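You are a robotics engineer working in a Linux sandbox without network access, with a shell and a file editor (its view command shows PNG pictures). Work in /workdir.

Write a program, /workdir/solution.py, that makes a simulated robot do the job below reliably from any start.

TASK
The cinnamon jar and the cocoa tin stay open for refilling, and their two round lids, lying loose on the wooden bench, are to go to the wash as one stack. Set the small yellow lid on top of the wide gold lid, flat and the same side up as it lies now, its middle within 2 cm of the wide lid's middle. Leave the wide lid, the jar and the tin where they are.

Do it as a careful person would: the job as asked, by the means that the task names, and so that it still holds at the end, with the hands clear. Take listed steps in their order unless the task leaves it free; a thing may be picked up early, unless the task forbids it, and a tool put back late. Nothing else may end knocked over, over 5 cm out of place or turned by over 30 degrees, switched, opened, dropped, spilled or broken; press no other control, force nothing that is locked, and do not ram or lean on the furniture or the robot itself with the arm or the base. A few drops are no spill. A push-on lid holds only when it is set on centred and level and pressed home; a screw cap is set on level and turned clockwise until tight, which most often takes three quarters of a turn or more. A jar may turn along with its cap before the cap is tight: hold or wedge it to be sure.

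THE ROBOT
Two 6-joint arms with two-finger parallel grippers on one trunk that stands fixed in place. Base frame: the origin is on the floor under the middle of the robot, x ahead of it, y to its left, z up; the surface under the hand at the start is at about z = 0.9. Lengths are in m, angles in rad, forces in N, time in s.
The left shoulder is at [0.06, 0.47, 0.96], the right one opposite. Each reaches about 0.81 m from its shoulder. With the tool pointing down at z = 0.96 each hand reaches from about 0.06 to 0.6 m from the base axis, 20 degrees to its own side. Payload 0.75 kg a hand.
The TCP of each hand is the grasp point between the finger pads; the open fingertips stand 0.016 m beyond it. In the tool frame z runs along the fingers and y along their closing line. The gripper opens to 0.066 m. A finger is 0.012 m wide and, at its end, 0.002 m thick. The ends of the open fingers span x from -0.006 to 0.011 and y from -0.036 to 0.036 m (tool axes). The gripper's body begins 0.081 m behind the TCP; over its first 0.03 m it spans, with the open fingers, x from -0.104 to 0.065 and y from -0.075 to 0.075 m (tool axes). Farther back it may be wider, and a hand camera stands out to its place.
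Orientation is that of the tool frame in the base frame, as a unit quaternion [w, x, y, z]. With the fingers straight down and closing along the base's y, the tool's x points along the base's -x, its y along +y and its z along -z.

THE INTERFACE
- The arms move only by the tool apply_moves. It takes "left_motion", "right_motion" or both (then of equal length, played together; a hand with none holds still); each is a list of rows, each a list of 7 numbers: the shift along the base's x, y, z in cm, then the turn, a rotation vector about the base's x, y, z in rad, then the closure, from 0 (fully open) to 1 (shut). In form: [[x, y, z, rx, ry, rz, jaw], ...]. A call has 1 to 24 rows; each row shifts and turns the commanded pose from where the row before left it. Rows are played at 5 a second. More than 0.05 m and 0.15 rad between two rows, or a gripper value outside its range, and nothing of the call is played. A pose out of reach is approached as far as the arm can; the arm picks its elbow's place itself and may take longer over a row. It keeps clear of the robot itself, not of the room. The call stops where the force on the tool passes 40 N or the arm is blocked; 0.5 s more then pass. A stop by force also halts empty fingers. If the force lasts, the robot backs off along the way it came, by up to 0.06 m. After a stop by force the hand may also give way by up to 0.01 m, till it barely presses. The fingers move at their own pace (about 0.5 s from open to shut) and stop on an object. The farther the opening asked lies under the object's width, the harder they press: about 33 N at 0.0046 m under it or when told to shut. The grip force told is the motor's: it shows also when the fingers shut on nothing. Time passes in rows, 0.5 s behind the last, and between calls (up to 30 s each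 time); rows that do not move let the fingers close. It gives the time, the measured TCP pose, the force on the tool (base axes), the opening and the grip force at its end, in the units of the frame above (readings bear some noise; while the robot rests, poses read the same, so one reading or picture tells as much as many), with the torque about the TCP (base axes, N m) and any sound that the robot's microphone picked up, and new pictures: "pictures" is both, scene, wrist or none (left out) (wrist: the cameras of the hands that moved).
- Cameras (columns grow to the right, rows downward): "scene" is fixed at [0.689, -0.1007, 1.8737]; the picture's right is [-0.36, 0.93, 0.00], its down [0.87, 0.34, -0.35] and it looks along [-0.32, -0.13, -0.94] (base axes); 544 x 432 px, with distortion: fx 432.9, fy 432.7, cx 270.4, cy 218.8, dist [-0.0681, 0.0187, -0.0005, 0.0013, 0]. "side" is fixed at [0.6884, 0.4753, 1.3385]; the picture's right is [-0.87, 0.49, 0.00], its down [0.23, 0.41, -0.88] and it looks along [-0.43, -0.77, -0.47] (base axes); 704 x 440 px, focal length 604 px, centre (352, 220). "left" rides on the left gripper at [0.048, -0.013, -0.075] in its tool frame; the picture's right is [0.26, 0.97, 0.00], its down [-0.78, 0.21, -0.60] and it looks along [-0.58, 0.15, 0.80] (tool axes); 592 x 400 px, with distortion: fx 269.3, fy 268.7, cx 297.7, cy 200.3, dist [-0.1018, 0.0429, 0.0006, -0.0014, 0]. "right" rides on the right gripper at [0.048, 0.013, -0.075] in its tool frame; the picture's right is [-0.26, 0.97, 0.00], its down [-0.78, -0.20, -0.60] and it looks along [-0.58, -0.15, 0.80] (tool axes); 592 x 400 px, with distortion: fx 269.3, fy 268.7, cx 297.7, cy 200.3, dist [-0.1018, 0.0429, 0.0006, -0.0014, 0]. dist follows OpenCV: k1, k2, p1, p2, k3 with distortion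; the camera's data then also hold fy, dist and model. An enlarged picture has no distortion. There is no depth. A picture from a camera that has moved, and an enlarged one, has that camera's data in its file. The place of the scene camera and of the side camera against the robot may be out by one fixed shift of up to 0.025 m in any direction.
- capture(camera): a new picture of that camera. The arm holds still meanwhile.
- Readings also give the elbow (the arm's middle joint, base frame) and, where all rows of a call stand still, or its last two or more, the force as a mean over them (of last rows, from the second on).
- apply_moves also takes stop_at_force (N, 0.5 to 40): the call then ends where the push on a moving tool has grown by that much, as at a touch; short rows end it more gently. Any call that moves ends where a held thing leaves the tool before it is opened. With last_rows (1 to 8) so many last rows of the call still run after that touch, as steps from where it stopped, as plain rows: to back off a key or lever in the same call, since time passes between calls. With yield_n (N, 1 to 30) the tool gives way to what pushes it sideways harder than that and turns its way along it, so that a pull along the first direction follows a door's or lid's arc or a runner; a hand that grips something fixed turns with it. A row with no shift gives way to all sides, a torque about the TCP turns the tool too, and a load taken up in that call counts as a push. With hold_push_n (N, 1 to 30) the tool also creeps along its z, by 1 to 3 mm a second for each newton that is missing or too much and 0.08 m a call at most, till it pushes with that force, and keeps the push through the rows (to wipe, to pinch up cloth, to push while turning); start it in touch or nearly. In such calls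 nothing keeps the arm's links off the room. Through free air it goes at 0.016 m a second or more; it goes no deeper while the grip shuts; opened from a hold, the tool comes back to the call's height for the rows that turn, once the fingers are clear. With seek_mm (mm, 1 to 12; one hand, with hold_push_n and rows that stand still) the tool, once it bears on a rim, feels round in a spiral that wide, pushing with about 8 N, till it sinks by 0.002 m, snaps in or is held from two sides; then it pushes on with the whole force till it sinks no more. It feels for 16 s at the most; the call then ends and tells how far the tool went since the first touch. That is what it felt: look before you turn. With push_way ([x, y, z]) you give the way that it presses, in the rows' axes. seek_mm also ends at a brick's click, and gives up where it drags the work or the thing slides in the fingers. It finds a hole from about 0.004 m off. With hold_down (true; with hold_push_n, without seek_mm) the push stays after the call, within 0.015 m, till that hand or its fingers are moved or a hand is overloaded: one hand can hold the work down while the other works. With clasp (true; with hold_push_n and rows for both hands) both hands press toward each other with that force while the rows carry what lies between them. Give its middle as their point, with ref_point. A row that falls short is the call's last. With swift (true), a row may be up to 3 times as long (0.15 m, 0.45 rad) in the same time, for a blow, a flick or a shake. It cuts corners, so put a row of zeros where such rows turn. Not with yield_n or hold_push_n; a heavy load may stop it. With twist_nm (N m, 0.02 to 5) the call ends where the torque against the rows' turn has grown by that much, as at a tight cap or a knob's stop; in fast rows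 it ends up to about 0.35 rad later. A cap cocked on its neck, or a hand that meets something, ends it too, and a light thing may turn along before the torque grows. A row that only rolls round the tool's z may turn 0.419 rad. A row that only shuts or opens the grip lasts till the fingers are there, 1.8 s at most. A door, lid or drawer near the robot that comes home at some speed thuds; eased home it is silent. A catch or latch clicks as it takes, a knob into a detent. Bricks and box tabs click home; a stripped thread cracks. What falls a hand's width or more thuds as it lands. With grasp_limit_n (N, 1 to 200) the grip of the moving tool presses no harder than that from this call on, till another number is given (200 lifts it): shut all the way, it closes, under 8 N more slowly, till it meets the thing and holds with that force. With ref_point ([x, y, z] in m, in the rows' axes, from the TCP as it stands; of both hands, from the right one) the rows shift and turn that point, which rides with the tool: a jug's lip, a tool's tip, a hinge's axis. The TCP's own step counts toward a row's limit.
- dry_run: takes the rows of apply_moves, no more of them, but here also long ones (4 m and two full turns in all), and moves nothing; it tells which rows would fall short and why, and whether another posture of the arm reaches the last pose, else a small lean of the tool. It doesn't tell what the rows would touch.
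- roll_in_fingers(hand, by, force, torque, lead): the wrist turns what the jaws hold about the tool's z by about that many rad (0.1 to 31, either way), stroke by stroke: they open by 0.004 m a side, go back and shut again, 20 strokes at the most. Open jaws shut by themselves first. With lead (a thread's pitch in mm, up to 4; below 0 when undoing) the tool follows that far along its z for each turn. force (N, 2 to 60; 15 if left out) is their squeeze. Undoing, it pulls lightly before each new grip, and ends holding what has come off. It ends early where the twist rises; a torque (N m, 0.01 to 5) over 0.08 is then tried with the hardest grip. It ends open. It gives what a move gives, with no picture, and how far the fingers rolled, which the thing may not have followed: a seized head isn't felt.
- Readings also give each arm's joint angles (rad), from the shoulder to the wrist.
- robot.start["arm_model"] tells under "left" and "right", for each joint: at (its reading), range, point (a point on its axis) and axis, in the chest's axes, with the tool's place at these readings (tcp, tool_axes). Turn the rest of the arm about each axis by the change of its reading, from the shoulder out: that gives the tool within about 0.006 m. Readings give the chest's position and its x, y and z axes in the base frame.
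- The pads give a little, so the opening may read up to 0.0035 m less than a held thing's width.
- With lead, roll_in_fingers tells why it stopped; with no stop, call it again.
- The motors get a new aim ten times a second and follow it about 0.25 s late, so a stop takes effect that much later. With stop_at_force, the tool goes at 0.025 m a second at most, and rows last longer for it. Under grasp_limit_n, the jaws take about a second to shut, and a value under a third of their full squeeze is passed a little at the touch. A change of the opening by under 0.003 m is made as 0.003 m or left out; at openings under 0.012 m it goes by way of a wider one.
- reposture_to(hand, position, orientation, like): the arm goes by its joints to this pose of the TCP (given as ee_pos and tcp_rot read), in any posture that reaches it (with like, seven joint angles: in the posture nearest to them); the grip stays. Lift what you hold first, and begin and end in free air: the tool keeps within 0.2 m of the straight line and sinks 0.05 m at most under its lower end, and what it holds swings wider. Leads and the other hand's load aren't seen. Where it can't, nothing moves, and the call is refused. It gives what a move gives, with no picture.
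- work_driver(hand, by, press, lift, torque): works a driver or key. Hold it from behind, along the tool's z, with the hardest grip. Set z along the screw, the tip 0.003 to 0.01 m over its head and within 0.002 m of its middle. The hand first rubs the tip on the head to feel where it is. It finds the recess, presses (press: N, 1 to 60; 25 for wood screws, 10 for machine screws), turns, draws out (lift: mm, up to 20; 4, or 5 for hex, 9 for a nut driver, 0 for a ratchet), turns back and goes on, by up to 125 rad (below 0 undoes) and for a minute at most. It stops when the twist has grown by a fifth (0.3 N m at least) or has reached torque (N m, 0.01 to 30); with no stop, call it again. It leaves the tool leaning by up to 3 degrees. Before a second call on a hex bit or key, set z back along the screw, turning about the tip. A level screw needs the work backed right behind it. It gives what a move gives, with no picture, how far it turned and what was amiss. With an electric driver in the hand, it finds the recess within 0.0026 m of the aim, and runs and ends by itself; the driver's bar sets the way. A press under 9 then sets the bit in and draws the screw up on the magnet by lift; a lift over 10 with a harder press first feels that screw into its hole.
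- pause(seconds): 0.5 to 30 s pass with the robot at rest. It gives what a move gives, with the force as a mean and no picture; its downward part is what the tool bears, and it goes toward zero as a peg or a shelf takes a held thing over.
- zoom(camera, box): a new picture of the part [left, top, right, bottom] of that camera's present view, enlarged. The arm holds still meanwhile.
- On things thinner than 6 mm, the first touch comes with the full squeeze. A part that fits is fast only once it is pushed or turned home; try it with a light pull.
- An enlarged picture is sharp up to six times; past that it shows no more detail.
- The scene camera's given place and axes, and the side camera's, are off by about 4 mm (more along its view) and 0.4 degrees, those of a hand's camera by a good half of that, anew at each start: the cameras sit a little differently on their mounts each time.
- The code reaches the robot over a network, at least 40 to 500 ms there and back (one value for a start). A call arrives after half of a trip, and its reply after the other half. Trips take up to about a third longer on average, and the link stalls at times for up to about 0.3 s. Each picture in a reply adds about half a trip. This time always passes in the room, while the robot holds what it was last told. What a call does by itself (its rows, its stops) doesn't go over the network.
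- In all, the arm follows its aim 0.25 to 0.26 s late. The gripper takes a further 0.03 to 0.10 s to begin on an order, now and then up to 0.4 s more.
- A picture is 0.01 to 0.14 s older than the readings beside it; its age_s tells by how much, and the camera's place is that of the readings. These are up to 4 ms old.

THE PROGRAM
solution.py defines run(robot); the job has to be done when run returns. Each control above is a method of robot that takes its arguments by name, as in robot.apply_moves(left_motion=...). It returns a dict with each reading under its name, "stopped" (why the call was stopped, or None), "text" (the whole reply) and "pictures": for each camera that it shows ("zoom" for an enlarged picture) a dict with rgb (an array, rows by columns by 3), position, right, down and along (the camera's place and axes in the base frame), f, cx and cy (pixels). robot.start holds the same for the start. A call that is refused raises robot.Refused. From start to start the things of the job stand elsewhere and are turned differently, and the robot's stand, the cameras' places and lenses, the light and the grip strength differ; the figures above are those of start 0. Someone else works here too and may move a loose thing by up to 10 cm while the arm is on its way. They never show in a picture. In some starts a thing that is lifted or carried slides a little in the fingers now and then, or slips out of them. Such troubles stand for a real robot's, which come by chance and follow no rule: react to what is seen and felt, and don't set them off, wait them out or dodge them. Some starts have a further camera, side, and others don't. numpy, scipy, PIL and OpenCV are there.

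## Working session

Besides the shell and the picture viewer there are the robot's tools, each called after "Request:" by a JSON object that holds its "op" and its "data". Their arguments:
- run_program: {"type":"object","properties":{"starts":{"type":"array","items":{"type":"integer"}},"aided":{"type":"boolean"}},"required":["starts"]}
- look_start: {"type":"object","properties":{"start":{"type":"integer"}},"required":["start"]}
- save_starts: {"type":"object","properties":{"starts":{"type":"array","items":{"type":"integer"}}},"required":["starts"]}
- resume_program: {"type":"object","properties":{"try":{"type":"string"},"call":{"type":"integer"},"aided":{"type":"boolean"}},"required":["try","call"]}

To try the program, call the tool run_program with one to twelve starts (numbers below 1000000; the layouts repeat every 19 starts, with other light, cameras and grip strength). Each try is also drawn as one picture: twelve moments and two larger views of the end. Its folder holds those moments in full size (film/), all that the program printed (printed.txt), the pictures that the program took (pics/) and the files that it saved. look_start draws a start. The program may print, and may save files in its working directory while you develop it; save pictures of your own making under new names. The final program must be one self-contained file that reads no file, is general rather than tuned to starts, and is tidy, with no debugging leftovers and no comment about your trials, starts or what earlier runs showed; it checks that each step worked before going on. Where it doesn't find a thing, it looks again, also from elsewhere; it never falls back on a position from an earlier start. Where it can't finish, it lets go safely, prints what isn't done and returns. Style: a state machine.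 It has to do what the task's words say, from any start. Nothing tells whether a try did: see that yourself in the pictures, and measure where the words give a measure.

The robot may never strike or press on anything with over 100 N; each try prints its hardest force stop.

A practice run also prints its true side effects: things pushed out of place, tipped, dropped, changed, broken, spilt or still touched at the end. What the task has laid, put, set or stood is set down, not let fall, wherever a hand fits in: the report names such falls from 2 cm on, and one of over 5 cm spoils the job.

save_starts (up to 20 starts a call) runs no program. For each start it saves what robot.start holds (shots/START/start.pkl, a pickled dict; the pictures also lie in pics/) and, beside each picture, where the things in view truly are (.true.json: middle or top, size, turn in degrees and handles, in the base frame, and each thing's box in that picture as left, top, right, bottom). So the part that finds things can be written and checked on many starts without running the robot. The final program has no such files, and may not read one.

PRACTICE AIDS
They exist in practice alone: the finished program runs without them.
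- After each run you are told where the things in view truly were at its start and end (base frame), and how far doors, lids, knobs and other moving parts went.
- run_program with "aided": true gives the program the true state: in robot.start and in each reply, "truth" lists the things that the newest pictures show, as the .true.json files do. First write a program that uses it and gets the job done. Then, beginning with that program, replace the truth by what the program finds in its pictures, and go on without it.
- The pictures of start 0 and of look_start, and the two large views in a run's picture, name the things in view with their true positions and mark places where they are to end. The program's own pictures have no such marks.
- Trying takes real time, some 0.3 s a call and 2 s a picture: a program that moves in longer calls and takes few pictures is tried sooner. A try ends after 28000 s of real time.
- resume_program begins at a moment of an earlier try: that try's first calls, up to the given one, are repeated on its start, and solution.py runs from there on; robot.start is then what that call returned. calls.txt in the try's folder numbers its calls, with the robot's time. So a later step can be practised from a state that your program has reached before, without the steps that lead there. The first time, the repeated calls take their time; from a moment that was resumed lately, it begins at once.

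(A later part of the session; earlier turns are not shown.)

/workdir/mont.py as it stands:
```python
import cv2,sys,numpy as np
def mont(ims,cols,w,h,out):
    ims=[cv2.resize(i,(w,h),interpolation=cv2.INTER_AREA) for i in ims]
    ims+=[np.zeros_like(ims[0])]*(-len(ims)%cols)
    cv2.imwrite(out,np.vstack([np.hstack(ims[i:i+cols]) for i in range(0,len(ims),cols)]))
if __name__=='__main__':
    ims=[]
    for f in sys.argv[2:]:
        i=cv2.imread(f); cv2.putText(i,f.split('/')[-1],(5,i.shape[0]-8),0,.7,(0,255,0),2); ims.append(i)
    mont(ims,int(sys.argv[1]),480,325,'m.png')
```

```bash
cd /workdir && cat runs/012_start22/out.txt | head -80; echo ------; cat runs/012_start24/out.txt | head -80; cat build.py dev_tail.py mkfault.py
```

```text
SURVEY
  1 left t1.5 p[0.2764, 0.0881, 1.1015] F28 w0.066   err [ 0.2 -0.3 -8.5] spare 45
  2 left t5.2 p[0.2745, 0.4213, 1.1527] F16 w0.066   err [ 4.5  1.3 12.6] spare 156
  3 left t6.5 p[0.2682, 0.42, 1.1403] F16 w0.066   err [-1.8  0.   0.2] spare 169
  4 right t8.2 p[0.356, -0.2198, 1.101] F19 w0.066   err [ 0.8  1.  -9. ] spare 85
  5 right t11.1 p[0.2736, -0.4204, 1.1522] F12 w0.066   err [ 3.6 -0.4 12.1] spare 159
  6 right t12.3 p[0.2675, -0.4213, 1.1398] F12 w0.066   err [-2.5 -1.3 -0.3] spare 170
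   fit@8 W seen 1.00 sup 1.00 top [0.5026 0.0261 0.9135] d [ 0.6  0.1 -4.5] ax [-2.9  0.3]
   ontop@8 0.38 [-20.7   6.6   0. ]
   fit@9 S seen 1.00 sup 0.99 top [ 0.4207 -0.1448  0.9169] d [ 0.7 -0.8 -1.8] ax [ 3.7 -0.7]
   hollow 0.97
   hollow 0.97
 small [ 0.42  -0.145  0.919] wide [0.501 0.025 0.918]
PLAN
 right lean 34 cost 0.70 (0.00 0.00) to [0.501 0.025 0.937] off [0. 0. 0.] cpu 0.1
REACH
  10 right t16.8 p[0.2672, -0.4213, 1.1395] F8 w0.066   err [-0.3  0.  -0.3] spare 170
  11 right t19.9 p[0.3746, -0.1862, 1.0986] F14 w0.066   err [ -1.4  -1.5 -11.4] spare 164
  12 right t21.6 p[0.3789, -0.1831, 1.0297] F7 w0.066   err [2.9 1.6 9.1] spare 214
   fit@14 S seen 0.49 sup 0.91 top [ 0.3961 -0.1406  0.9067] d [-24.3   4.  -12. ] ax [ 4.  -1.5]
PLAN
 right lean 31 cost 0.00 (0.00 0.00) to [0.501 0.025 0.937] off [-0.024  0.004 -0.012] cpu 0.1
REACH
  15 right t24.6 p[0.3593, -0.1787, 1.0121] F5 w0.066   err [2.7 0.5 0.5] spare 223
   fit@17 S seen 1.00 sup 0.96 top [ 0.3937 -0.1471  0.9112] d [-2.3 -6.5  4.5] ax [7.3 0.7]
ALIGN
  18 right t28.6 p[0.3701, -0.1709, 0.9607] F7 w0.066   err [-2.4  1.6 -1.8] spare 234
   fit@19 S seen 1.00 sup 0.98 top [ 0.3989 -0.1476  0.9139] d [ 5.2 -0.5  2.7] ax [ 7.6 -0.1]
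  20 right t31.2 p[0.3809, -0.1642, 0.9362] F13 w0.066   err [-5.4 -2.4 -5.9] spare 231
   fit@21 S seen 1.00 sup 0.99 top [ 0.4016 -0.1478  0.9145] d [ 2.7 -0.2  0.6] ax [ 7.1 -0.5]
  22 right t33.6 p[0.3954, -0.1558, 0.9284] F12 w0.066   err [ 0.9 -0.8  0.2] spare 222
   fit@23 S seen 1.00 sup 0.99 top [ 0.4024 -0.1468  0.9149] d [0.8 1.  0.3] ax [ 5.7 -0.6]
  24 right t36.0 p[0.3996, -0.1507, 0.9201] F12 w0.066   err [ 0.6 -1.2  1. ] spare 220
   fit@25 S seen 1.00 sup 0.88 top [ 0.4033 -0.147   0.9148] d [ 0.9 -0.3 -0.1] ax [ 5.8 -0.8]
GRIP
  26 right t39.8 p[0.4015, -0.1498, 0.9212] F8 w0.0382  
 held [-1.7 -0.   7.2] tilt [ 5.4 -0.8] rel [ -1.7  -1.2   0.2 -17.5]
LIFT
  27 right t41.9 p[0.4016, -0.1482, 0.9526] F10 w0.0382   err [ 0.1  1.6 -4.6] spare 206
CARRY
  29 right t44.7 p[0.4255, -0.0971, 0.9565] F16 w0.0382   err [ 0.9 -0.5  0.4] spare 156
   ontop@30 0.73 [-1.1  3.9 -2.3]
  32 right t47.9 p[0.4499, -0.0498, 0.9586] F19 w0.0382   err [ 1.1 -1.1  0.1] spare 106
   ontop@33 0.73 [-0.4  0.3  0. ]
  35 right t51.1 p[0.4731, 0.0029, 0.9572] F25 w0.0382   err [ 0.8  0.1 -1.4] spare 54
   ontop@36 0.75 [0. 0. 0.]
   fit@37 W seen 0.58 sup 1.00 top [0.4808 0.0209 0.914 ] d [-3.4 -2.1 -0.2] ax [ 5.2 -1.5]
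 held [-2.1  3.9 10.4] tilt [2.6 3.1] rel [ 8.4 10.7 -0.5 14.6]
  38 right t55.0 p[0.4585, -0.0321, 0.9612] F24 w0.0382   err [-1.   3.3 -0.9] spare 85
  39 right t56.2 p[0.4601, -0.0355, 0.9614] F23 w0.0382   err [ 0.2 -0.1 -0.8] spare 88
RELEASE
  40 right t58.1 p[0.4599, -0.0358, 0.9615] F22 w0.066  
WITHDRAW
  41 right t60.0 p[0.4547, -0.0415, 0.99] F8 w0.066   err [-0.3  0.3 -4.4] spare 85
  42 right t61.9 p[0.4344, -0.0656, 1.0589] F20 w0.066   err [2.7 3.8 8.9] spare 86
SURVEY
  43 right t63.6 p[0.4351, -0.0684, 1.1098] F22 w0.066   err [ 0.7 -2.8 -0.2] spare 59
  44 right t67.5 p[0.2721, -0.4193, 1.1583] F13 w0.066   err [ 2.1  0.7 18.2] spare 155
  45 right t68.8 p[0.2682, -0.4211, 1.1404] F13 w0.066   err [-1.8 -1.1  0.3] spare 169
   fit@47 W seen 1.00 sup 1.00 top [0.5026 0.026  0.9136] d [ 0.6  0.  -4.4] ax [-2.8  0.2]
   ontop@47 0.38 [-20.7   6.6   0. ]
   fit@48 S seen 1.00 sup 0.98 top [ 0.4462 -0.0858  0.9444] d [-5.8 -1.8 25.7] ax [-4.5 -0.1]
   hollow 0.61
 small [ 0.453 -0.086  0.919] wide [0.501 0.025 0.918]
PLAN
 left lean 49 cost 1.72 (0.51 0.51) to [ 0.39  -0.11   0.919] off [-0.017 -0.002 -0.004] cpu 0.1
REACH
  49 left t73.2 p[0.2659, 0.4202, 1.1404] F2 w0.066   err [-2.3  0.2  0.1] spare 171
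  50 left t77.6 p[0.3936, -0.0181, 1.0975] F23 w0.066   err [  2.9   3.3 -12.5] spare 83
  51 left t79.5 p[0.3925, -0.0242, 1.0063] F8 w0.066   err [ 1.8 -2.8  8. ] spare 130
   fit@53 S seen 1.00 sup 1.00 top [ 0.4267 -0.0903  0.9205] d [-8.8 -2.3  5.6] ax [-3.2  3.1]
PLAN
 left lean 49 cost 1.02 (0.51 0.51) to [ 0.39  -0.11   0.919] off [-0.026 -0.005  0.002] cpu 0.1
REACH
  54 left t82.8 p[0.3829, -0.0248, 0.996] F16 w0.066   err [ 0.2 -1.7 -7.9] spare 134
   fit@56 S seen 1.00 sup 0.98 top [ 0.4267 -0.0914  0.9202] d [ 0.  -1.1 -0.2] ax [-3.6  3.3]
ALIGN
  57 left t87.1 p[0.3991, -0.0484, 0.9601] F20 w0.066   err [-2.1  5.2  0.9] spare 118
   fit@58 S seen 1.00 sup 0.95 top [ 0.4253 -0.0917  0.9197] d [-1.4 -0.4 -0.5] ax [-3.3  2.4]
  59 left t89.8 p[0.4115, -0.0704, 0.9386] F21 w0.066   err [ 0.2  0.3 -2.4] spare 100
------
SURVEY
  1 left t1.1 p[0.2799, 0.07, 1.0988] F13 w0.066   err [  1.4  -2.4 -11.2] spare 32
  2 left t4.3 p[0.2736, 0.4229, 1.1565] F14 w0.066   err [ 3.4  2.8 16.6] spare 154
  3 left t5.4 p[0.268, 0.4216, 1.1394] F16 w0.066   err [-2.2  1.5 -0.5] spare 170
  4 right t6.5 p[0.311, -0.1692, 1.1099] F4 w0.066   err [ 0.   0.1 -0.1] spare 79
  5 right t9.3 p[0.273, -0.4188, 1.1424] F15 w0.066   err [3.  1.1 2.5] spare 165
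  6 right t10.4 p[0.2695, -0.4206, 1.1401] F14 w0.066   err [-0.5 -0.7  0.2] spare 168
   fit@8 W seen 1.00 sup 1.00 top [0.5284 0.042  0.917 ] d [ 0.4  0.  -1. ] ax [-1.3 -0.6]
   ontop@8 0.33 [-8.8 20.6  0. ]
   fit@9 S seen 1.00 sup 0.86 top [ 0.4486 -0.1267  0.9217] d [0.6 1.3 3. ] ax [-1.8 -1.9]
   hollow 0.97
   hollow 0.97
 small [ 0.448 -0.128  0.919] wide [0.528 0.042 0.918]
PLAN
 right lean 40 cost 1.28 (0.20 0.39) to [0.528 0.042 0.937] off [0. 0. 0.] cpu 0.0
REACH
  10 right t13.9 p[0.2691, -0.4206, 1.1398] F11 w0.066   err [-0.4  0.  -0.3] spare 169
  11 right t17.0 p[0.397, -0.1753, 1.1013] F13 w0.066   err [ 0.3 -2.4 -8.7] spare 167
  12 right t18.5 p[0.3962, -0.1708, 1.021] F6 w0.066   err [-0.5  2.1  7.1] spare 222
   fit@14 S seen 1.00 sup 1.00 top [ 0.4498 -0.1466  0.9168] d [  1.7 -19.1  -1.9] ax [4.6 0.4]
PLAN
 right lean 37 cost 0.26 (0.09 0.17) to [0.528 0.042 0.937] off [ 0.002 -0.019 -0.002] cpu 0.0
REACH
  15 right t20.8 p[0.3976, -0.1873, 1.0108] F10 w0.066   err [-2.7  0.3 -4.7] spare 223
   fit@17 S seen 1.00 sup 0.98 top [ 0.4501 -0.1455  0.9172] d [0.3 1.1 0.3] ax [3.6 2.1]
ALIGN
  18 right t24.0 p[0.4209, -0.1725, 0.9625] F14 w0.066   err [-0.4 -2.5 -2.4] spare 220
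   fit@19 S seen 1.00 sup 0.91 top [ 0.4529 -0.1472  0.9182] d [ 2.8 -1.7  1. ] ax [4.1 0. ]
  20 right t26.1 p[0.4364, -0.1606, 0.9445] F12 w0.066   err [0.1 0.2 0.1] spare 211
   fit@21 S seen 1.00 sup 0.98 top [ 0.454  -0.147   0.9183] d [1.1 0.2 0.1] ax [ 3.  -0.3]
  22 right t28.1 p[0.4451, -0.1542, 0.9307] F13 w0.066   err [-0.2 -0.3 -0.2] spare 205
   fit@23 S seen 1.00 sup 1.00 top [ 0.4547 -0.1471  0.9184] d [ 0.7 -0.1  0. ] ax [ 3.1 -0.3]
  24 right t30.1 p[0.4517, -0.1506, 0.9229] F14 w0.066   err [ 0.7 -0.9  0.7] spare 202
   fit@25 S seen 1.00 sup 0.97 top [ 0.4551 -0.1477  0.9187] d [ 0.5 -0.6  0.3] ax [ 3.  -0.3]
GRIP
  26 right t33.5 p[0.4528, -0.1501, 0.923] F8 w0.038  
 held [-1.1  0.   6.1] tilt [ 3.  -0.5] rel [ -1.1  -0.5   0.1 -18.6]
LIFT
  27 right t35.4 p[0.4537, -0.1491, 0.952] F10 w0.038   err [ 0.9  1.  -7. ] spare 189
  28 right t36.5 p[0.4531, -0.1483, 0.9596] F9 w0.038   err [0.3 1.8 0.6] spare 188
CARRY
  30 right t38.8 p[0.4764, -0.0994, 0.9636] F16 w0.038   err [ 0.6 -2.9  4.7] spare 143
   ontop@31 0.70 [ 1.3 -1.5 -0. ]
  33 right t41.5 p[0.498, -0.0425, 0.9587] F20 w0.038   err [ 0.8  0.7 -0.2] spare 88
   ontop@34 0.73 [ 0.   0.  -0.5]
  36 right t44.0 p[0.5198, 0.0089, 0.9581] F26 w0.038   err [-0.1  0.4 -1.3] spare 40
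   ontop@37 0.75 [-1.4 -1.4  0.5]
   fit@38 W seen 0.58 sup 1.00 top [0.5323 0.0228 0.919 ] d [-3.1  0.8  1. ] ax [ 2.1 -0.9]
 held [ 0.5 -2.   4.9] tilt [2.8 0.6] rel [10.9 13.4 -0.2 15.5]
  39 right t47.2 p[0.5067, -0.0286, 0.9553] F26 w0.038   err [ 0.   4.1 -7.1] spare 73
  40 right t48.3 p[0.5059, -0.0324, 0.9637] F26 w0.038   err [-0.7 -0.   1. ] spare 76
RELEASE
  41 right t50.0 p[0.5069, -0.0329, 0.9646] F24 w0.066  
WITHDRAW
  42 right t51.8 p[0.4998, -0.0392, 0.9915] F8 w0.066   err [-0.9  0.3 -5. ] spare 75
  43 right t53.4 p[0.475, -0.0655, 1.0572] F21 w0.066   err [ 4.3  4.5 10. ] spare 83
SURVEY
  44 right t55.0 p[0.4741, -0.0679, 1.1134] F22 w0.066   err [-0.9 -2.4  3.4] spare 56
  45 right t58.9 p[0.2727, -0.4201, 1.1587] F14 w0.066   err [ 2.7 -0.2 18.8] spare 154
  46 right t60.0 p[0.2692, -0.4208, 1.1408] F12 w0.066   err [-0.8 -0.9  0.9] spare 168
   fit@48 W seen 1.00 sup 1.00 top [0.5284 0.042  0.9171] d [ 0.4 -0.  -0.9] ax [-1.4 -0.3]
   ontop@48 0.33 [-8.8 19.9  0. ]
   fit@49 S seen 1.00 sup 0.42 top [ 0.5004 -0.0231  0.9603] d [ 4.4  6.9 41.6] ax [-10.6 -20.6]
   fit@51 W seen 1.00 sup 0.83 top [0.5185 0.0382 0.9157] d [-3.5  0.2 -2.3] ax [-0.2 -0.4]
   ontop@51 0.36 [ 17.1 -13.    0. ]
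   fit@52 S seen 0.96 sup 0.27 top [ 0.4572 -0.0299  0.9077] d [-16.8   6.1 -11. ] ax [6.1 7.1]
  53 left t65.3 p[0.2654, 0.4217, 1.139] F2 w0.066   err [-2.6  0.1 -0.4] spare 173
  54 left t68.2 p[0.3547, 0.1689, 1.1136] F12 w0.066   err [ 1.9  0.1 -6.3] spare 129
  55 left t69.5 p[0.3547, 0.1677, 1.1166] F7 w0.066   err [ 1.9 -1.1 -3.3] spare 128
   fit@57 W seen 1.00 sup 0.92 top [0.5305 0.0403 0.909 ] d [10.5 -7.7 -9. ] ax [-1.3 -2.6]
   ontop@57 0.38 [-5.3 18.5  0. ]
   fit@58 S seen 1.00 sup 0.32 top [ 0.5076 -0.0307  0.9099] d [17.6 -6.7 -8.8] ax [8.1 7.6]
  59 left t72.7 p[0.355, 0.1675, 1.1183] F6 w0.066   err [ 0.3 -0.2  1.7] spare 127
  60 left t74.8 p[0.298, 0.0537, 1.1199] F22 w0.066   err [-1. -0.  0.] spare 89
  61 left t75.9 p[0.298, 0.0534, 1.1207] F22 w0.066   err [-1.  -0.3  0.8] spare 86
   fit@63 W seen 1.00 sup 0.97 top [0.5381 0.0376 0.92  ] d [ 0.1 -0.4  2. ] ax [-2.  -2.2]
   ontop@63 0.32 [-19.3 -10.2   0. ]
   fit@64 S seen 0.94 sup 0.27 top [ 0.5226 -0.0317  0.9165] d [12.6  4.3 -2.2] ax [-0.7 -0.2]
  65 left t78.9 p[0.2986, 0.0532, 1.1213] F18 w0.066   err [ 0.6 -0.2  0.6] spare 86
  66 left t81.0 p[0.4549, 0.1016, 1.1183] F29 w0.066   err [-0.4 -0.4 -1.6] spare 39
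import sys
s=open('main.py').read()
def ins(before,line):
    global s
    assert s.count(before)==1,before
    s=s.replace(before,line+'\n'+before)
ins("        return lid if seen.mean() >", "        _OUT.append(f'   fit@{len(_LOG)-1} {\"W\" if self.shape.mirrors else \"S\"} seen {seen.mean():.2f} sup {matched.sum()/max(1,seen.sum()):.2f} top {lid.top.round(4)} d {((lid.top-guesses[0].top)*1000).round(1)} ax {np.degrees(lid.axis[:2]).round(1)}')")
ins("    return lid.top + shifts[score", "    _OUT.append(f'   ontop@{len(_LOG)-1} {score.max():.2f} {(shifts[score.argmax()]*1000).round(1)}')")
ins('    return bool(np.median(inside)', "    _OUT.append(f'   hollow {np.median(inside)/np.median(rim.max(0)):.2f}')")
s+=open('dev_tail.py').read()
for f in sys.argv[1:]: s+=open(f).read()
open('solution.py','w').write(s)


# ======== dev recorder
import pickle as _pk, traceback as _tb, time as _tm
_LOG = []; _OUT = []
class _Rec:
    def __init__(s, r): s._r = r; s.start = r.start; s.Refused = r.Refused; _LOG.append(('start', {}, r.start))
    def __getattr__(s, n):
        def f(**k):
            r = getattr(s._r, n)(**k); _LOG.append((n, k, r))
            if n == 'apply_moves':
                h = 'left' if 'left_motion' in k else 'right'
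                _OUT.append(f"  {len(_LOG)-1} {h} t{r['time_s']} p{r[h+'_ee_pos']} F{np.linalg.norm(r[h+'_force']):.0f} w{r[h+'_grip_width']} {r['stopped'] or ''} {r.get('sound') or ''}")
            return r
        return f
def _wrap(name):
    o = getattr(Job, name)
    def f(s):
        _OUT.append(name.upper()); t = _tm.process_time(); r = o(s)
        if name == 'survey' and s.bench: _OUT.append(f' small {s.bench.small_top.round(3)} wide {s.bench.wide_top.round(3)}')
        if name in ('plan', 'redirect') and s.route:
            p = s.route; _OUT.append(f' {p.arm.side} lean {np.degrees(p.lean):.0f} cost {p.cost:.2f} ({p.pick.cost:.2f} {p.place.cost:.2f}) to {p.place.top.round(3)} off {s.offset.round(3)} cpu {_tm.process_time()-t:.1f}')
        if name in ('grip', 'carry', 'lower', 'set_down') and s.held:
            _OUT.append(f' held {(s.held.top*1000).round(1)} tilt {np.degrees(s.held_lid().axis[:2]).round(1)}' + (f' rel {(np.r_[way_down(s.held_lid(),s.target)]*1000).round(1)}' if s.target else ''))
        return r
    setattr(Job, name, f)
for _s in State:
    if hasattr(Job, _s.name.lower()): _wrap(_s.name.lower())
_mv = Arm.move
def _move(s, p, R, pace=0.01):
    r = _mv(s, p, R, pace); _OUT[-1] += f' err {((s.position-p)*1000).round(1)} spare {s.spare_reach(s.position, s.facing)*1000:.0f}'; return r
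Arm.move = _move
_run = run
def run(robot):
    try: _run(_Rec(robot))
    finally:
        _pk.dump(_LOG, open('log.pkl', 'wb')); open('out.txt', 'w').write('\n'.join(_OUT) + '\n')
import pickle,sys
tab={}
for a in sys.argv[1:]:
    n,f=a.split('='); tab[tuple(round(x,3) for x in pickle.load(open(f'shots/{n}/start.pkl','rb'))['pictures']['scene']['position'])]=f
open('x_fault.py','w').write('''
_TAB=%r
def _fault(s): return _TAB.get(tuple(round(x,3) for x in s.robot.start['pictures']['scene']['position']),'none').split(',')
_used=[]
_lower=Job.lower
def lower(s):
    f=_fault(s)
    if f[0] in('off','drop') and not _used:
        _used.append(1); R=s.arm.facing; d=np.array([float(f[1]),float(f[2]),0])/1000
        for k in range(2):
            aside,gap=way_down(s.held_lid(),s.target); s.arm.move(s.arm.position+aside+d+(0.02-gap)*UP,R)
        if f[0]=='off':
            for k in range(2):
                aside,gap=way_down(s.held_lid(),s.target); s.arm.move(s.arm.position+aside+d-gap*UP,R,0.005)
        return State.RELEASE
    return _lower(s)
Job.lower=lower
_find=Job.find
def find(s,camera,view,shape,beside=None):
    f=_fault(s)
    if f[0]=='blind' and camera in f[1:]: return None
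    return _find(s,camera,view,shape,beside)
Job.find=find
_survey=Job.survey
def survey(s):
    r=_survey(s); f=_fault(s)
    if f[0]=='fake' and not _used:
        _used.append(1); s.bench.wide_top=s.bench.wide_top+np.array([float(f[1]),float(f[2]),0])/1000
    return r
Job.survey=survey
_plan=Job.plan
def plan(s):
    f=_fault(s)
    if f[0]=='put' and not s.tried:
        s.route=Planner(s.bench,s.offset,[]).transfer(s.arms,s.bench.small_top,s.bench.small_top+np.array([float(f[1]),float(f[2]),0])/1000)
        s.arm=s.route.arm
        for a in s.arms:
            if a is not s.arm: a.park()
        return State.REACH
    return _plan(s)
Job.plan=plan
'''%tab)
```

```bash
cd /workdir && sed -n 315,700p main.py
```

```text
    score = np.clip((change(normals) - 2 * change(normals[:, ::-1] * [1, -1])) / 20, 0, 1).mean(1)
    return lid.top + shifts[score.argmax()] if score.max() > 0.5 else None


def find_on_top(wide):
    """The small lid if the wide lid's close-up shows it lying flat on it, else None."""
    span = np.arange(-WIDE.radius, WIDE.radius, 0.0007)
    shifts = box(span, span, [0.0])
    top = match_edges(wide.view, Lid(wide.top + SMALL.height * UP, UP), shifts[flat_length(shifts) < WIDE.radius])
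    return None if top is None else Sighting(top, UP, wide.view)


def hollow_side_up(lid):
    """Whether the small lid shows its shaded inside within a bright rim."""
    angles = np.linspace(0, 2 * np.pi, 36, endpoint=False)
    ring = SMALL.radius * np.c_[np.cos(angles), np.sin(angles)] @ null_space([lid.axis]).T
    inside, rim = (sample(lid.view.rgb[..., 1], lid.view.project(lid.top + np.multiply.outer(scales, ring)), 0.0)
                   for scales in ([0.5, 0.6, 0.7], [0.82, 0.88, 0.94, 1.0]))
    return bool(np.median(inside) < 0.8 * np.median(rim.max(0)))


class BenchMap:
    """Where the bench is bare wood, and where low or tall things stand on it."""

    def __init__(self, view, small_top, wide_top):
        self.small_top, self.wide_top = small_top, wide_top
        self.lids = (flat_length(MAP - small_top) < SMALL.radius) | self.on_wide(MAP)
        self.colours = self.colours_in(view)
        seen = self.colours[..., 0] > 0
        gold = view.from_above(view.yellow, WIDE.height) > 0.99
        gold = morph(gold, cv2.MORPH_OPEN, 0.008) & morph(self.lids, cv2.MORPH_DILATE, 0.04)
        self.covered = ~self.bare(view)
        taken = self.covered & ~morph(self.lids | gold, cv2.MORPH_DILATE, 0.014)
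        taken = morph(morph(taken, cv2.MORPH_CLOSE, 0.01), cv2.MORPH_OPEN, 0.008)
        # Broad patches are flat things such as a plate, or the floor if they reach the robot.
        broad = morph(morph(taken, cv2.MORPH_OPEN, 0.065), cv2.MORPH_DILATE, 0.024) & taken
        labels = cv2.connectedComponents((broad & seen).astype(np.uint8))[1]
        nearest = np.flatnonzero(seen.any(1))[0]
        floor = np.isin(labels, labels[nearest:nearest + 5]) & (labels > 0)
        front = np.flatnonzero(morph(~taken, cv2.MORPH_OPEN, 0.03).any(1))[0]
        self.to_unseen = self.distances(~seen & (MAP[..., 0] > MAP_X[front]))
        self.tall = morph(taken & ~broad & seen, cv2.MORPH_OPEN, 0.008)
        self.room = self.distances(taken)
        self.to_tall = self.distances(self.tall)
        self.to_low = self.distances(broad & seen & ~floor)

    def on_wide(self, points):
        return flat_length(points - self.wide_top) < WIDE.radius

    @staticmethod
    def colours_in(view):
        return np.dstack([view.from_above(channel, WIDE.height) for channel in cv2.split(view.rgb)])

    @staticmethod
    def bare(view):
        wood, yellow, paleness, red = (view.from_above(m, WIDE.height)
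                                       for m in (view.wood, view.yellow, view.paleness, view.rgb[..., 0]))
        plain = morph(wood > 0.5, cv2.MORPH_OPEN, 0.02).astype(np.float32)

        def against_wood(cells):
            return cells - cv2.GaussianBlur(cells * plain, (0, 0), 20) / (cv2.GaussianBlur(plain, (0, 0), 20) + 1e-6)

        return ((wood > 0.5) & (yellow < 0.99) & (np.abs(against_wood(paleness)) < 0.16)
                & (against_wood(np.log(red + 20)) > -0.4))

    @staticmethod
    def distances(mask):
        if not mask.any():
            return np.ones(mask.shape)
        return CELL * (distance_transform_edt(~mask) - distance_transform_edt(mask))

    @staticmethod
    def read(cells, points):
        where = (points[..., :2] - MAP[0, 0, :2]) / CELL
        return map_coordinates(cells, [where[..., 0], where[..., 1]], order=1, mode="nearest")

    def risk(self, points):
        """A cost that grows as the points come close to things on the bench, or to unseen parts of it."""
        height = points[:, 2] - BENCH_Z
        tall = np.maximum(self.read(self.to_tall, points), 2 * (height - 0.115)).min()
        low = np.maximum(self.read(self.to_low, points), 2 * (height - 0.022)).min()
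        unseen = np.maximum(self.read(self.to_unseen, points), 2 * (height - 0.115)).min()
        return (12 * shortfall(tall, 0.045) ** 2 + 3 * shortfall(low, 0.02) ** 2
                + min(3.5, 3 * shortfall(unseen, 0.045)))

    def outdated(self, view):
        """Whether bare wood has come to show where a lid or a tall thing was mapped."""
        ratio = cv2.blur(np.log((self.colours_in(view) + 20) / (self.colours + 20)), (3, 3))
        changed = (np.ptp(ratio, axis=-1) > 0.1) | (np.abs(ratio).max(-1) > 0.35)  # more than a shadow does
        changed = morph(changed, cv2.MORPH_CLOSE, 0.006)
        near = np.minimum(flat_length(MAP - self.small_top), flat_length(MAP - self.wide_top)) < 0.3
        mapped = (self.lids | self.tall) & morph(self.covered, cv2.MORPH_CLOSE, 0.01)
        return morph(mapped & near & changed & self.bare(view), cv2.MORPH_OPEN, 0.008).any()

    def take_small(self):
        self.lids = self.on_wide(MAP)


# ---------------------------------------------------------------- arms

FINGERTIPS = box([-0.003, 0.008], [-0.036, -0.02, 0.02, 0.036], [0.016, 0.0])
HAND = np.vstack([
    FINGERTIPS,
    box([-0.015, 0.018], [-0.055, 0.055], [-0.03, -0.06]),
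    box([-0.03, 0.0, 0.03], np.linspace(-0.075, 0.075, 5), [-0.081, -0.111]),
    box([-0.104, -0.07, 0.065], [-0.03, 0.0, 0.03], [-0.075, -0.111]),
    box([-0.035, 0.035], [-0.035, 0.0, 0.035], [-0.15, -0.19, -0.22]),
])


class Arm:
    """One arm: its readings, its reach, and straight moves counted from the measured pose."""

    def __init__(self, robot, side):
        self.robot, self.side, self.reply = robot, side, robot.start
        model = robot.start["arm_model"][side]
        joints = np.array([*(model["point"][i] for i in (1, 3, 5)), model["tcp"]])
        self.upper, self.fore, self.hand = np.linalg.norm(np.diff(joints, axis=0), axis=1)
        self.shoulder = joints[0] @ np.array(robot.start["chest axes"]) + robot.start["chest position"]
        self.jaw = OPEN
        self.rising = True
        self.parked = False

    @property
    def position(self):
        return np.array(self.reply[self.side + "_ee_pos"], float)

    @property
    def facing(self):
        return Rotation.from_quat(np.roll(self.reply[self.side + "_tcp_rot"], -1)).as_matrix()

    @property
    def opening(self):
        return self.reply[self.side + "_grip_width"]

    @property
    def roll(self):
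        return self.reply[self.side + "_joint angles"][-1]

    @property
    def holding(self):
        return self.jaw == SHUT and 0.012 < self.opening < 0.05

    def heading_to(self, point):
        return np.arctan2(point[1] - self.shoulder[1], point[0] - self.shoulder[0])

    def wrist(self, position, facing):
        """The wrist's place, from the shoulder."""
        return position - self.hand * facing[:, 2] - self.shoulder

    def spare_reach(self, position, facing):
        return self.upper + self.fore - np.linalg.norm(self.wrist(position, facing))

    def upper_arm(self, position, facing):
        """The upper arm's angle over the horizontal, and the elbow's place from the shoulder."""
        wrist = self.wrist(position, facing)
        span = np.linalg.norm(wrist)
        bend = np.clip((self.upper ** 2 + span ** 2 - self.fore ** 2) / (2 * self.upper * span), -1, 1)
        angle = np.arcsin(wrist[2] / span) + np.arccos(bend)
        return angle, self.upper * (np.cos(angle) * unit(wrist * LEVEL) + np.sin(angle) * UP)

    def fingers(self):
        """The two fingers as convex solids in the base frame."""
        half = self.opening / 2 - 0.002
        finger = np.vstack([box([-0.005, 0.01], [half, half + 0.006], [0.018]),
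                            box([-0.015, 0.028], [half, half + 0.03], [-0.04])])
        return [self.position + (finger * [1, side, 1]) @ self.facing.T for side in (-1, 1)]

    def play(self, steps):
        """Play (shift, turn) steps and let the arm settle; False if the robot stopped them."""
        rows = [[*map(float, 100 * shift), *map(float, rotvec), self.jaw] for shift, rotvec in steps]
        rows.append([0.0] * 6 + [self.jaw])
        for first in range(0, len(rows), 24):
            motion = {self.side + "_motion": rows[first:first + 24]}
            self.reply = self.robot.apply_moves(**motion, grasp_limit_n=GRIP_N)
            if self.reply["stopped"]:
                print(f"The {self.side} arm stopped: {self.reply['stopped']}")
                return False
        return True

    def move(self, position, facing, pace=0.01):
        """Go straight to a pose at pace metres a row, taking up the slack where the shoulder reverses."""
        self.parked = False
        here, now = self.position, self.facing
        shift, rotvec = position - here, turn_between(now, facing)
        count = int(np.ceil(max(np.linalg.norm(shift) / pace, np.linalg.norm(rotvec) / 0.1, 1)))
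        steps = []
        for _ in range(count):
            before = self.upper_arm(here, now)[0]
            here, now = here + shift / count, turn(rotvec / count) @ now
            swing = self.upper_arm(here, now)[0] - before
            if abs(swing) > 0.003 and (swing > 0) != self.rising:
                self.rising = swing > 0
                slack = np.sign(swing) * SHOULDER_SLACK * unit(np.cross(self.wrist(here, now), UP))
                steps.append((np.cross(slack, here - self.shoulder), slack))
            steps.append((shift / count, rotvec / count))
        return self.play(steps)

    def set_jaw(self, jaw):
        self.jaw = jaw
        return self.play([(np.zeros(3), np.zeros(3))] * 3)

    def overhead(self, position, facing):
        """The place at travel height over a position, drawn in as far as the reach asks."""
        place = position + max(0.0, TRAVEL_Z - position[2]) * UP
        while self.spare_reach(place, facing) < 0.03:
            place = place - 0.005 * unit(self.wrist(place, facing) * LEVEL)
        return place

    def travel(self, position, facing):
        """Go to a pose, over the things on the bench unless it is close by."""
        route = [(position, facing)]
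        if flat_length(position - self.position) > 0.06 or np.linalg.norm(turn_between(self.facing, facing)) > 0.4:
            route = [(self.overhead(self.position, self.facing), self.facing),
                     (self.overhead(position, facing), facing)] + route
        return all(self.move(*pose, pace=0.03) for pose in route) and np.linalg.norm(position - self.position) < 0.04

    def park(self):
        """Stand high in front of the shoulder, clear of the bench and of the cameras' view."""
        place = self.shoulder + [0.21, -0.05 * np.sign(self.shoulder[1]), 0.18]
        for _ in range(2):
            self.parked = self.parked or self.travel(place, tool_facing(self.heading_to(place), 0.0))


# ---------------------------------------------------------------- planning

def cheapest(options):
    return min((option for option in options if option), key=lambda option: option.cost, default=None)


class Planner:
    """Chooses the arm and the hand's attitude at pick and place.

    offset leads from the map to the arm's readings; tried holds earlier picks, which are shunned.
    """

    def __init__(self, bench, offset, tried):
        self.bench, self.offset, self.tried = bench, offset, tried

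    def visit(self, arm, lean, top):
        """The cheapest way for the arm to hold the small lid with its top at this map point, or None."""
        visits = []
        for swivel in SWIVELS:
            facing = tool_facing(arm.heading_to(top + self.offset) + swivel, lean)
            tool = top - facing @ GRIP_POINT
            reading = tool + self.offset
            spare = arm.spare_reach(reading + 0.02 * UP, facing)
            forearm = unit(arm.wrist(reading, facing) - arm.upper_arm(reading, facing)[1])
            wrist_bend = np.arcsin(forearm[2]) - np.arcsin(facing[2, 2])
            if spare < 0.009 or wrist_bend < 0.1:
                continue
            cost = (1.5 * swivel ** 2 + 2 * max(0.0, lean - 0.6) + 3 * shortfall(spare, 0.032) ** 2
                    + 2 * shortfall(wrist_bend, 0.25))
            cost += self.bench.risk(np.vstack([tool - back * facing[:, 2] + HAND @ facing.T
                                               for back in np.linspace(0, STANDOFF, 4)]))
            if not self.bench.on_wide(top):
                gap = flat_length(tool + FINGERTIPS @ facing.T - self.bench.wide_top).min() - WIDE.radius
                cost += 4 * shortfall(gap, 0.014) ** 2
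            cost += sum(flat_length(top - old.top) < 0.01 and np.linalg.norm(turn_between(facing, old.facing)) < 0.2
                        for old in self.tried)
            visits.append(Visit(cost, top, facing))
        return cheapest(visits)

    def carry_risk(self, pick, place):
        rotvec = turn_between(pick.facing, place.facing)
        height = (BENCH_Z + CARRY_HEIGHT + SMALL.height) * UP
        return self.bench.risk(np.vstack([(pick.top + part * (place.top - pick.top)) * LEVEL + height
                                          + HAND @ (turn(part * rotvec) @ pick.facing).T
                                          for part in np.linspace(0, 1, 10)]))

    def transfer(self, arms, start, goal, leans=LEANS):
        """The cheapest single carry between two places of the small lid's top."""
        plans = []
        for arm, lean in product(arms, leans):
            place = self.visit(arm, lean, goal)
            pick = place and self.visit(arm, lean, start)
            if pick:
                cost = pick.cost + place.cost + self.carry_risk(pick, place) + 0.7 * arm.parked
                plans.append(Plan(cost, arm, lean, pick, place))
        return cheapest(plans)

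    def bare_spots(self):
        """Free places for the small lid's top, near its way to the wide lid."""
        spots = (MAP + SMALL.height * UP)[::20, ::20][self.bench.room[::20, ::20] > 0.06]
        to_small, to_wide = flat_length(spots - self.bench.small_top), flat_length(spots - self.bench.wide_top)
        apart = (to_small > 0.04) & (to_wide > 0.12)
        return spots[apart][np.argsort((to_small + to_wide)[apart])[:12]]

    def to_stack(self, arms):
        """A carry onto the wide lid or, where that is out of reach or tight, to a bare spot on the way."""
        small_top, stack_top = self.bench.small_top, self.bench.wide_top + SMALL.height * UP
        options = [self.transfer(arms, small_top, stack_top)]
        if options[0] and options[0].cost < 5:
            return options[0]
        for spot in self.bare_spots():
            first, second = self.transfer(arms, small_top, spot), self.transfer(arms, spot, stack_top)
            if first and second:
                options.append(first._replace(cost=first.cost + second.cost + 1.5))
        return cheapest(options)

    def to_turn_over(self, arms):
        """A carry to a bare spot where the lid can be tipped."""
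        return cheapest(self.transfer(arms, self.bench.small_top, spot, TIP_LEANS[:1]) for spot in self.bare_spots())


# ---------------------------------------------------------------- the job

class State(Enum):
    SURVEY = auto()
    PLAN = auto()
    REACH = auto()
    ALIGN = auto()
    GRIP = auto()
    LIFT = auto()
    CARRY = auto()
    TURN_BACK = auto()
    TIP = auto()
    LOWER = auto()
    SET_DOWN = auto()
    RELEASE = auto()
    WITHDRAW = auto()
    GIVE_UP = auto()
    FINISH = auto()
    END = auto()


class Job:
    """The state machine: each state is a method that does one step, checks it and names the next."""

    def __init__(self, robot):
        self.robot = robot
        self.arms = [Arm(robot, "left"), Arm(robot, "right")]
        self.bench = self.route = self.trouble = None
        self.tried = []            # the pick of each earlier round
        self.offset = np.zeros(3)  # from the map to the arm's readings
        self.sighted = False       # whether the hand's camera has measured that offset in this round
        self.target = None         # the small lid before the grip, then the face that it is to stand on
        self.held = None           # the small lid in the tool frame
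        self.first_side = None     # whether the small lid lay hollow side up when first seen
        self.tips = 0              # quarter turns that it needs to lie that way again

    def run(self):
        state = State.SURVEY
        while state is not State.END:
            try:
                state = getattr(self, state.name.lower())()
            except self.robot.Refused as refusal:
                ending = state in (State.GIVE_UP, State.FINISH)
                state = self.setback(f"a call was refused ({refusal})", State.END if ending else State.GIVE_UP)

    def setback(self, trouble, then):
        self.trouble = trouble
        print(f"Setback: {trouble}.")
        return then

    @property
    def stacking(self):
        return self.bench.on_wide(self.route.place.top)

    def held_lid(self):
        return Lid(self.arm.position + self.arm.facing @ self.held.top, self.arm.facing @ self.held.axis)

    def sink_in_place(self):
        top = self.held_lid().top - self.offset
        drop = top[2] - SMALL.height - BENCH_Z - WIDE.height * self.bench.on_wide(top)
        goal, facing = self.arm.position - drop * UP, self.arm.facing
        for _ in range(2):
            self.arm.move(goal, facing, pace=0.005)

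    # ---- looking

    def capture(self, camera):
        return View(self.robot.capture(camera=camera)["pictures"][camera])

    def close_up(self, camera, view, point):
        half = 0.075 * view.focal / np.linalg.norm(point - view.origin)
        size = view.hue.shape[::-1]
        corners = np.clip([view.project(point) - half, view.project(point) + half], 0, size)
        return View(self.robot.zoom(camera=camera, box=[int(c) for c in corners.ravel()])["pictures"]["zoom"])

    def find(self, camera, view, shape, wide_top=None):
        """A lid on the bench, confirmed by a close-up; or None."""
        for top in lid_candidates(view, shape, wide_top):
            close, guesses = self.close_up(camera, view, top), postures(top, wide_top)
```

```bash
cd /workdir && sed -n 80,190p runs/012_start22/out.txt | cut -c1-150; cat tr.py pv.py
```

```text
  59 left t89.8 p[0.4115, -0.0704, 0.9386] F21 w0.066   err [ 0.2  0.3 -2.4] spare 100
   fit@60 S seen 1.00 sup 0.84 top [ 0.425  -0.0915  0.9192] d [-0.3  0.2 -0.5] ax [-2.7  1.8]
  61 left t92.3 p[0.4185, -0.0818, 0.9306] F24 w0.066   err [ 0.4 -0.9  1.3] spare 90
   fit@62 S seen 0.98 sup 0.83 top [ 0.4246 -0.0909  0.9191] d [-0.4  0.6 -0.1] ax [-2.4  1.3]
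  63 left t94.7 p[0.4211, -0.087, 0.9217] F20 w0.066   err [-1.2  0.1 -0.3] spare 84
   fit@64 S seen 0.90 sup 0.83 top [ 0.4234 -0.0896  0.9193] d [-1.2  1.3  0.2] ax [-2.2  0.7]
GRIP
  65 left t98.6 p[0.4207, -0.0887, 0.9227] F11 w0.038  
 held [-0.5  0.   4.2] tilt [-2.3  0.8] rel [  0.7   2.    0.  -17.8]
LIFT
  66 left t100.7 p[0.4218, -0.0894, 0.9431] F10 w0.038   err [  1.1  -0.7 -15.6] spare 74
  67 left t102.2 p[0.4199, -0.0905, 0.959] F9 w0.038   err [-0.8 -1.8  0.3] spare 74
CARRY
  69 left t104.6 p[0.3907, -0.0944, 0.9665] F27 w0.038   err [ 4.8 -0.8  8.8] spare 85
   ontop@70 0.86 [ 1.6 -4.8 -2. ]
  72 left t107.6 p[0.3503, -0.0916, 0.9605] F25 w0.038   err [-0.2  0.2  0.8] spare 107
   ontop@73 0.87 [-1.4  1.5  0.5]
 held [-1.3 -1.5  7.4] tilt [-1.6  1.6] rel [  8.4 -15.4   0.   36.5]
TIP
  74 left t109.9 p[0.348, -0.0895, 0.9668] F25 w0.038   err [-3.1  3.6  5.6] spare 89
  75 left t114.0 p[0.3509, -0.087, 0.9571] F21 w0.038   err [-1.7 -0.2  0.3] spare 87
  76 left t118.3 p[0.3478, -0.0897, 0.9565] F8 w0.038   err [ 2.6 -3.   2.8] spare 87
  77 left t120.8 p[0.3447, -0.0856, 0.93] F6 w0.038   err [-0.5  1.1  3.8] spare 102
  78 left t122.1 p[0.3448, -0.086, 0.9246] F10 w0.038   err [-0.4  0.7 -1.6] spare 102
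RELEASE
  79 left t124.8 p[0.3451, -0.0856, 0.9245] F7 w0.066  
  80 left t127.5 p[0.3285, -0.0537, 0.9747] F23 w0.066   err [ 1.9 -3.7 -4.4] spare 121
  81 left t131.8 p[0.3226, -0.0487, 0.9722] F9 w0.066   err [-4.   1.3 -6.9] spare 122
  82 left t136.1 p[0.3275, -0.0529, 0.9845] F19 w0.066   err [ 0.9 -2.9  5.4] spare 133
   fit@83 S seen 1.00 sup 0.98 top [ 0.3431 -0.0869  0.9267] d [-4.8  3.   7. ] ax [-25.4  44.7]
ALIGN
  84 left t138.7 p[0.3278, -0.0522, 0.9724] F21 w0.066   err [2.4 1.2 1.5] spare 148
   fit@85 S seen 1.00 sup 0.98 top [ 0.3414 -0.0876  0.9262] d [-1.7 -0.7 -0.5] ax [-24.5  45.1]
  86 left t141.3 p[0.3305, -0.0678, 0.9526] F18 w0.066   err [-2.7  4.3  0. ] spare 138
   fit@87 S seen 1.00 sup 0.95 top [ 0.3413 -0.0884  0.9247] d [-0.1 -0.7 -1.4] ax [-24.2  47.2]
  88 left t143.9 p[0.3395, -0.0848, 0.9422] F22 w0.066   err [ 0.4 -0.3  1.6] spare 122
   fit@89 S seen 1.00 sup 0.87 top [ 0.3409 -0.0885  0.9232] d [-0.4 -0.1 -1.5] ax [-25.7  49.9]
  90 left t146.2 p[0.3405, -0.0923, 0.9325] F20 w0.066   err [-2.4  0.1 -1. ] spare 117
   fit@91 S seen 0.97 sup 0.71 top [ 0.341  -0.0885  0.9224] d [ 0.  -0.  -0.8] ax [-24.8  50.4]
GRIP
  92 left t149.8 p[0.341, -0.0943, 0.9333] F10 w0.038  
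 held [9.7 0.  4.3] tilt [-24.7  50.5] rel [  2.1   1.3  -1.2 -20.6]
LIFT
  93 left t151.9 p[0.3427, -0.0944, 0.9563] F11 w0.038   err [  1.7  -0.1 -13. ] spare 106
  94 left t153.4 p[0.3408, -0.0953, 0.9703] F10 w0.038   err [-0.2 -1.   1. ] spare 105
CARRY
  95 left t155.1 p[0.3542, -0.1018, 0.9765] F24 w0.038   err [-0.7  0.7 11.1] spare 94
   ontop@96 0.73 [-0.8 -6.   3. ]
 held [ 4.2 -3.5  6.2] tilt [-24.9  50.6] rel [ 0.7  7.7  0.  46.6]
TIP
  97 left t157.2 p[0.3558, -0.1021, 0.9769] F27 w0.038   err [ 1.   0.9 -1. ] spare 70
  98 left t161.2 p[0.351, -0.1027, 0.9749] F12 w0.038   err [ 0.8 -0.1 -0.9] spare 68
  99 left t165.5 p[0.347, -0.107, 0.9793] F14 w0.038   err [-1.4 -0.3  1. ] spare 65
  100 left t169.0 p[0.3496, -0.1104, 0.9286] F10 w0.038   err [ 1.2 -3.7  8. ] spare 81
  101 left t170.5 p[0.3498, -0.1102, 0.9275] F16 w0.0378   err [ 1.4 -3.5  6.9] spare 82
RELEASE
  102 left t172.6 p[0.35, -0.1102, 0.9279] F7 w0.066  
  103 left t175.3 p[0.3308, -0.0723, 0.9658] F23 w0.066   err [ -0.7   2.3 -16.7] spare 115
  104 left t179.6 p[0.3308, -0.0702, 0.9902] F12 w0.066   err [-0.7  4.4  7.7] spare 96
  105 left t183.9 p[0.3307, -0.0779, 0.9731] F22 w0.066   err [-0.8 -3.3 -9.4] spare 115
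SURVEY
  106 left t186.2 p[0.3327, -0.0795, 1.1125] F28 w0.066   err [ 2.  -1.6  2.5] spare 54
  107 left t190.9 p[0.2719, 0.4212, 1.1606] F7 w0.066   err [ 1.9  1.2 20.5] spare 153
  108 left t192.1 p[0.2689, 0.4213, 1.1417] F16 w0.066   err [-1.1  1.3  1.6] spare 168
   fit@110 W seen 1.00 sup 1.00 top [0.5026 0.0261 0.9135] d [ 0.6  0.1 -4.5] ax [-3.   0.4]
   ontop@110 0.38 [-20.7   6.6   0. ]
   fit@111 S seen 1.00 sup 0.84 top [ 0.3756 -0.1155  0.9463] d [-4.4  0.5 27.6] ax [-4.4  0.2]
   hollow 0.61
 small [ 0.38  -0.116  0.919] wide [0.501 0.025 0.918]
PLAN
 left lean 49 cost 1.72 (0.51 0.51) to [ 0.43  -0.11   0.919] off [-0.029 -0.004  0.001] cpu 0.0
REACH
  112 left t196.4 p[0.2685, 0.4213, 1.141] F12 w0.066   err [-0.4  0.  -0.7] spare 169
  113 left t200.9 p[0.3173, -0.0495, 1.0988] F22 w0.066   err [  2.1  -1.2 -11.2] spare 94
  114 left t202.8 p[0.3141, -0.0506, 1.0101] F8 w0.066   err [-1.1 -2.3  7.3] spare 144
   fit@116 S seen 1.00 sup 0.95 top [ 0.3531 -0.1214  0.9214] d [ 2.5 -1.1  2.1] ax [-3.5  3.6]
PLAN
 left lean 49 cost 1.02 (0.51 0.51) to [ 0.43  -0.11   0.919] off [-0.027 -0.005  0.003] cpu 0.1
REACH
  117 left t205.8 p[0.3157, -0.0477, 0.9994] F17 w0.066   err [-1.8  1.8 -5.4] spare 145
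   fit@119 S seen 1.00 sup 0.90 top [ 0.3535 -0.1221  0.9206] d [ 0.3 -0.6 -0.8] ax [-3.2  3.7]
ALIGN
  120 left t209.8 p[0.3334, -0.0776, 0.9562] F19 w0.066   err [ 0.7  3.9 -3.4] spare 125
   fit@121 S seen 1.00 sup 0.78 top [ 0.3508 -0.1205  0.9203] d [-2.7  1.6 -0.3] ax [-2.5  2.2]
  122 left t212.3 p[0.3397, -0.0985, 0.9423] F21 w0.066   err [ 0.5 -0.7  0.7] spare 110
   fit@123 S seen 1.00 sup 0.76 top [ 0.3503 -0.12    0.9203] d [-0.5  0.5 -0. ] ax [-2.4  1.6]
  124 left t214.7 p[0.3438, -0.1075, 0.9296] F22 w0.066   err [-0.8  1.1 -0.8] spare 103
   fit@125 S seen 1.00 sup 0.76 top [ 0.3511 -0.1214  0.9196] d [ 0.9 -1.4 -0.7] ax [-2.3  1.6]
  126 left t217.2 p[0.3477, -0.1189, 0.9225] F24 w0.066   err [-1.6 -1.5  0.1] spare 93
   fit@127 S seen 1.00 sup 0.78 top [ 0.3518 -0.1219  0.9191] d [ 0.7 -0.5 -0.5] ax [-2.4  1.3]
GRIP
  128 left t220.8 p[0.3485, -0.1193, 0.923] F11 w0.0376  
 held [-0.3  0.   5.6] tilt [-2.1  1.7] rel [  1.4   1.6   0.  -18.4]
LIFT
  129 left t222.9 p[0.3497, -0.12, 0.9448] F10 w0.0376   err [  1.2  -0.7 -14.2] spare 83
  130 left t224.4 p[0.3492, -0.121, 0.962] F9 w0.0376   err [ 0.7 -1.7  3. ] spare 83
CARRY
  132 left t227.0 p[0.3907, -0.0978, 0.9627] F7 w0.0376   err [-0.9  0.   4.2] spare 83
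   ontop@133 0.87 [-3.2  0.5  0. ]
 held [ 1.  -2.5  4.1] tilt [-1.7  1.9] rel [ 11.6 -13.6   0.   39.3]
TIP
  134 left t229.3 p[0.3908, -0.0979, 0.9681] F27 w0.0376   err [-0.7  1.3  5.1] spare 61
  135 left t233.4 p[0.3935, -0.093, 0.9613] F8 w0.0376   err [ 0.8 -2.7  4.8] spare 62
  136 left t237.8 p[0.3834, -0.0908, 0.9395] F5 w0.0376   err [  1.3   0.4 -12.9] spare 71
  137 left t239.7 p[0.3823, -0.0903, 0.9243] F12 w0.0376   err [0.2 0.9 2.3] spare 81
  138 left t241.0 p[0.383, -0.0908, 0.9246] F13 w0.0376   err [0.9 0.4 2.6] spare 81
RELEASE
  139 left t242.8 p[0.3831, -0.0906, 0.9243] F4 w0.0656  
  140 left t245.5 p[0.3666, -0.0601, 0.9813] F24 w0.0656   err [ 3.8 -4.1  2.4] spare 100
  141 left t249.8 p[0.3577, -0.0531, 0.9779] F12 w0.0656   err [-5.1  2.9 -1. ] spare 101
  142 left t254.1 p[0.3633, -0.0591, 0.9793] F20 w0.0656   err [ 0.5 -3.1  0.4] spare 114
import pickle,sys
for a in sys.argv[1:]:
    n,s=a.split('_'); L=pickle.load(open(f'runs/{int(n):03d}_start{s}/log.pkl','rb')); last={}
    print(a,end=': ')
    for i,l in enumerate(L):
        for t in l[2].get('truth') or []:
            if t['name']=='lid':
                k='W' if max(t['size'])>.06 else 'S'; v=(t['centre'],t.get('tilt'))
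                if last.get(k)!=v and (k=='W' or v[1] or v[0][2]<.93): print(i,k,*v,end='; ')
                last[k]=v
    print()
import cv2,numpy as np,pickle,sys
from mont import mont
ims=[]
for a in sys.argv[2:]:
    run,idx=a.split(':'); n,s=run.split('_'); L=pickle.load(open(f'runs/{int(n):03d}_start{s}/log.pkl','rb'))
    for i in map(int,idx.split(',')):
        (c,p),=L[i][2]['pictures'].items()
        im=p['rgb'][0:250,130:470] if c in('left','right') else p['rgb']
        im=cv2.resize(im[:,:,::-1],(310,228),interpolation=cv2.INTER_AREA); cv2.putText(im,f"{s}:{i}",(5,220),0,.5,(0,255,0),1); ims.append(im)
mont(ims,int(sys.argv[1]),310,228,'m.png')
```

```bash
cd /workdir && python3 tr.py 12_22 | cut -c1-1500; python3 pv.py 4 12_22:48,56,64,70,73,83,85,89,91,96,111,116
```

```text
12_22: 0 S [0.4, -0.14, 0.909] 0; 0 W [0.48, 0.03, 0.909] 0; 26 S [0.397, -0.137, 0.909] 0; 29 S [0.421, -0.084, 0.945] 2; 32 S [0.445, -0.037, 0.947] 3; 33 S [0.445, -0.036, 0.948] 3; 35 S [0.468, 0.016, 0.946] 5; 36 S [0.469, 0.016, 0.947] 5; 38 S [0.454, -0.019, 0.95] 5; 39 S [0.456, -0.023, 0.951] 5; 40 S [0.432, -0.081, 0.909] 180; 65 S [0.428, -0.084, 0.909] 180; 66 S [0.429, -0.085, 0.93] 179; 67 S [0.427, -0.087, 0.946] 180; 69 S [0.398, -0.091, 0.953] 179; 72 S [0.358, -0.088, 0.947] 179; 73 S [0.357, -0.088, 0.947] 179; 74 S [0.354, -0.085, 0.954] 174; 75 S [0.354, -0.089, 0.948] 123; 76 S [0.358, -0.093, 0.951] 92; 77 S [0.355, -0.089, 0.925] 91; 78 S [0.355, -0.089, 0.92] 92; 79 S [0.355, -0.089, 0.92] 90; 92 S [0.354, -0.1, 0.922] 101; 93 S [0.355, -0.101, 0.945] 103; 94 S [0.353, -0.102, 0.959] 101; 95 S [0.367, -0.109, 0.965] 101; 97 S [0.367, -0.108, 0.964] 108; 98 S [0.364, -0.105, 0.96] 127; 99 S [0.357, -0.109, 0.962] 168; 100 S [0.36, -0.112, 0.912] 170; 101 S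 [0.36, -0.112, 0.911] 172; 102 S [0.36, -0.112, 0.909] 180; 128 S [0.356, -0.114, 0.909] 180; 129 S [0.357, -0.115, 0.931] 179; 130 S [0.356, -0.116, 0.948] 179; 132 S [0.397, -0.093, 0.949] 179; 134 S [0.395, -0.092, 0.955] 173; 135 S [0.394, -0.096, 0.952] 123; 136 S [0.394, -0.095, 0.936] 93; 137 S [0.393, -0.094, 0.921] 91; 138 S [0.394, -0.095, 0.921] 91; 139 S [0.394, -0.093, 0.92] 90; 152 S [0.391, -0.098, 0.92] 89; 153 S [0.39, -0.098, 0.941] 91; 154 S [0.39, -0.099, 0.955] 89; 155 S [0.404, 
```

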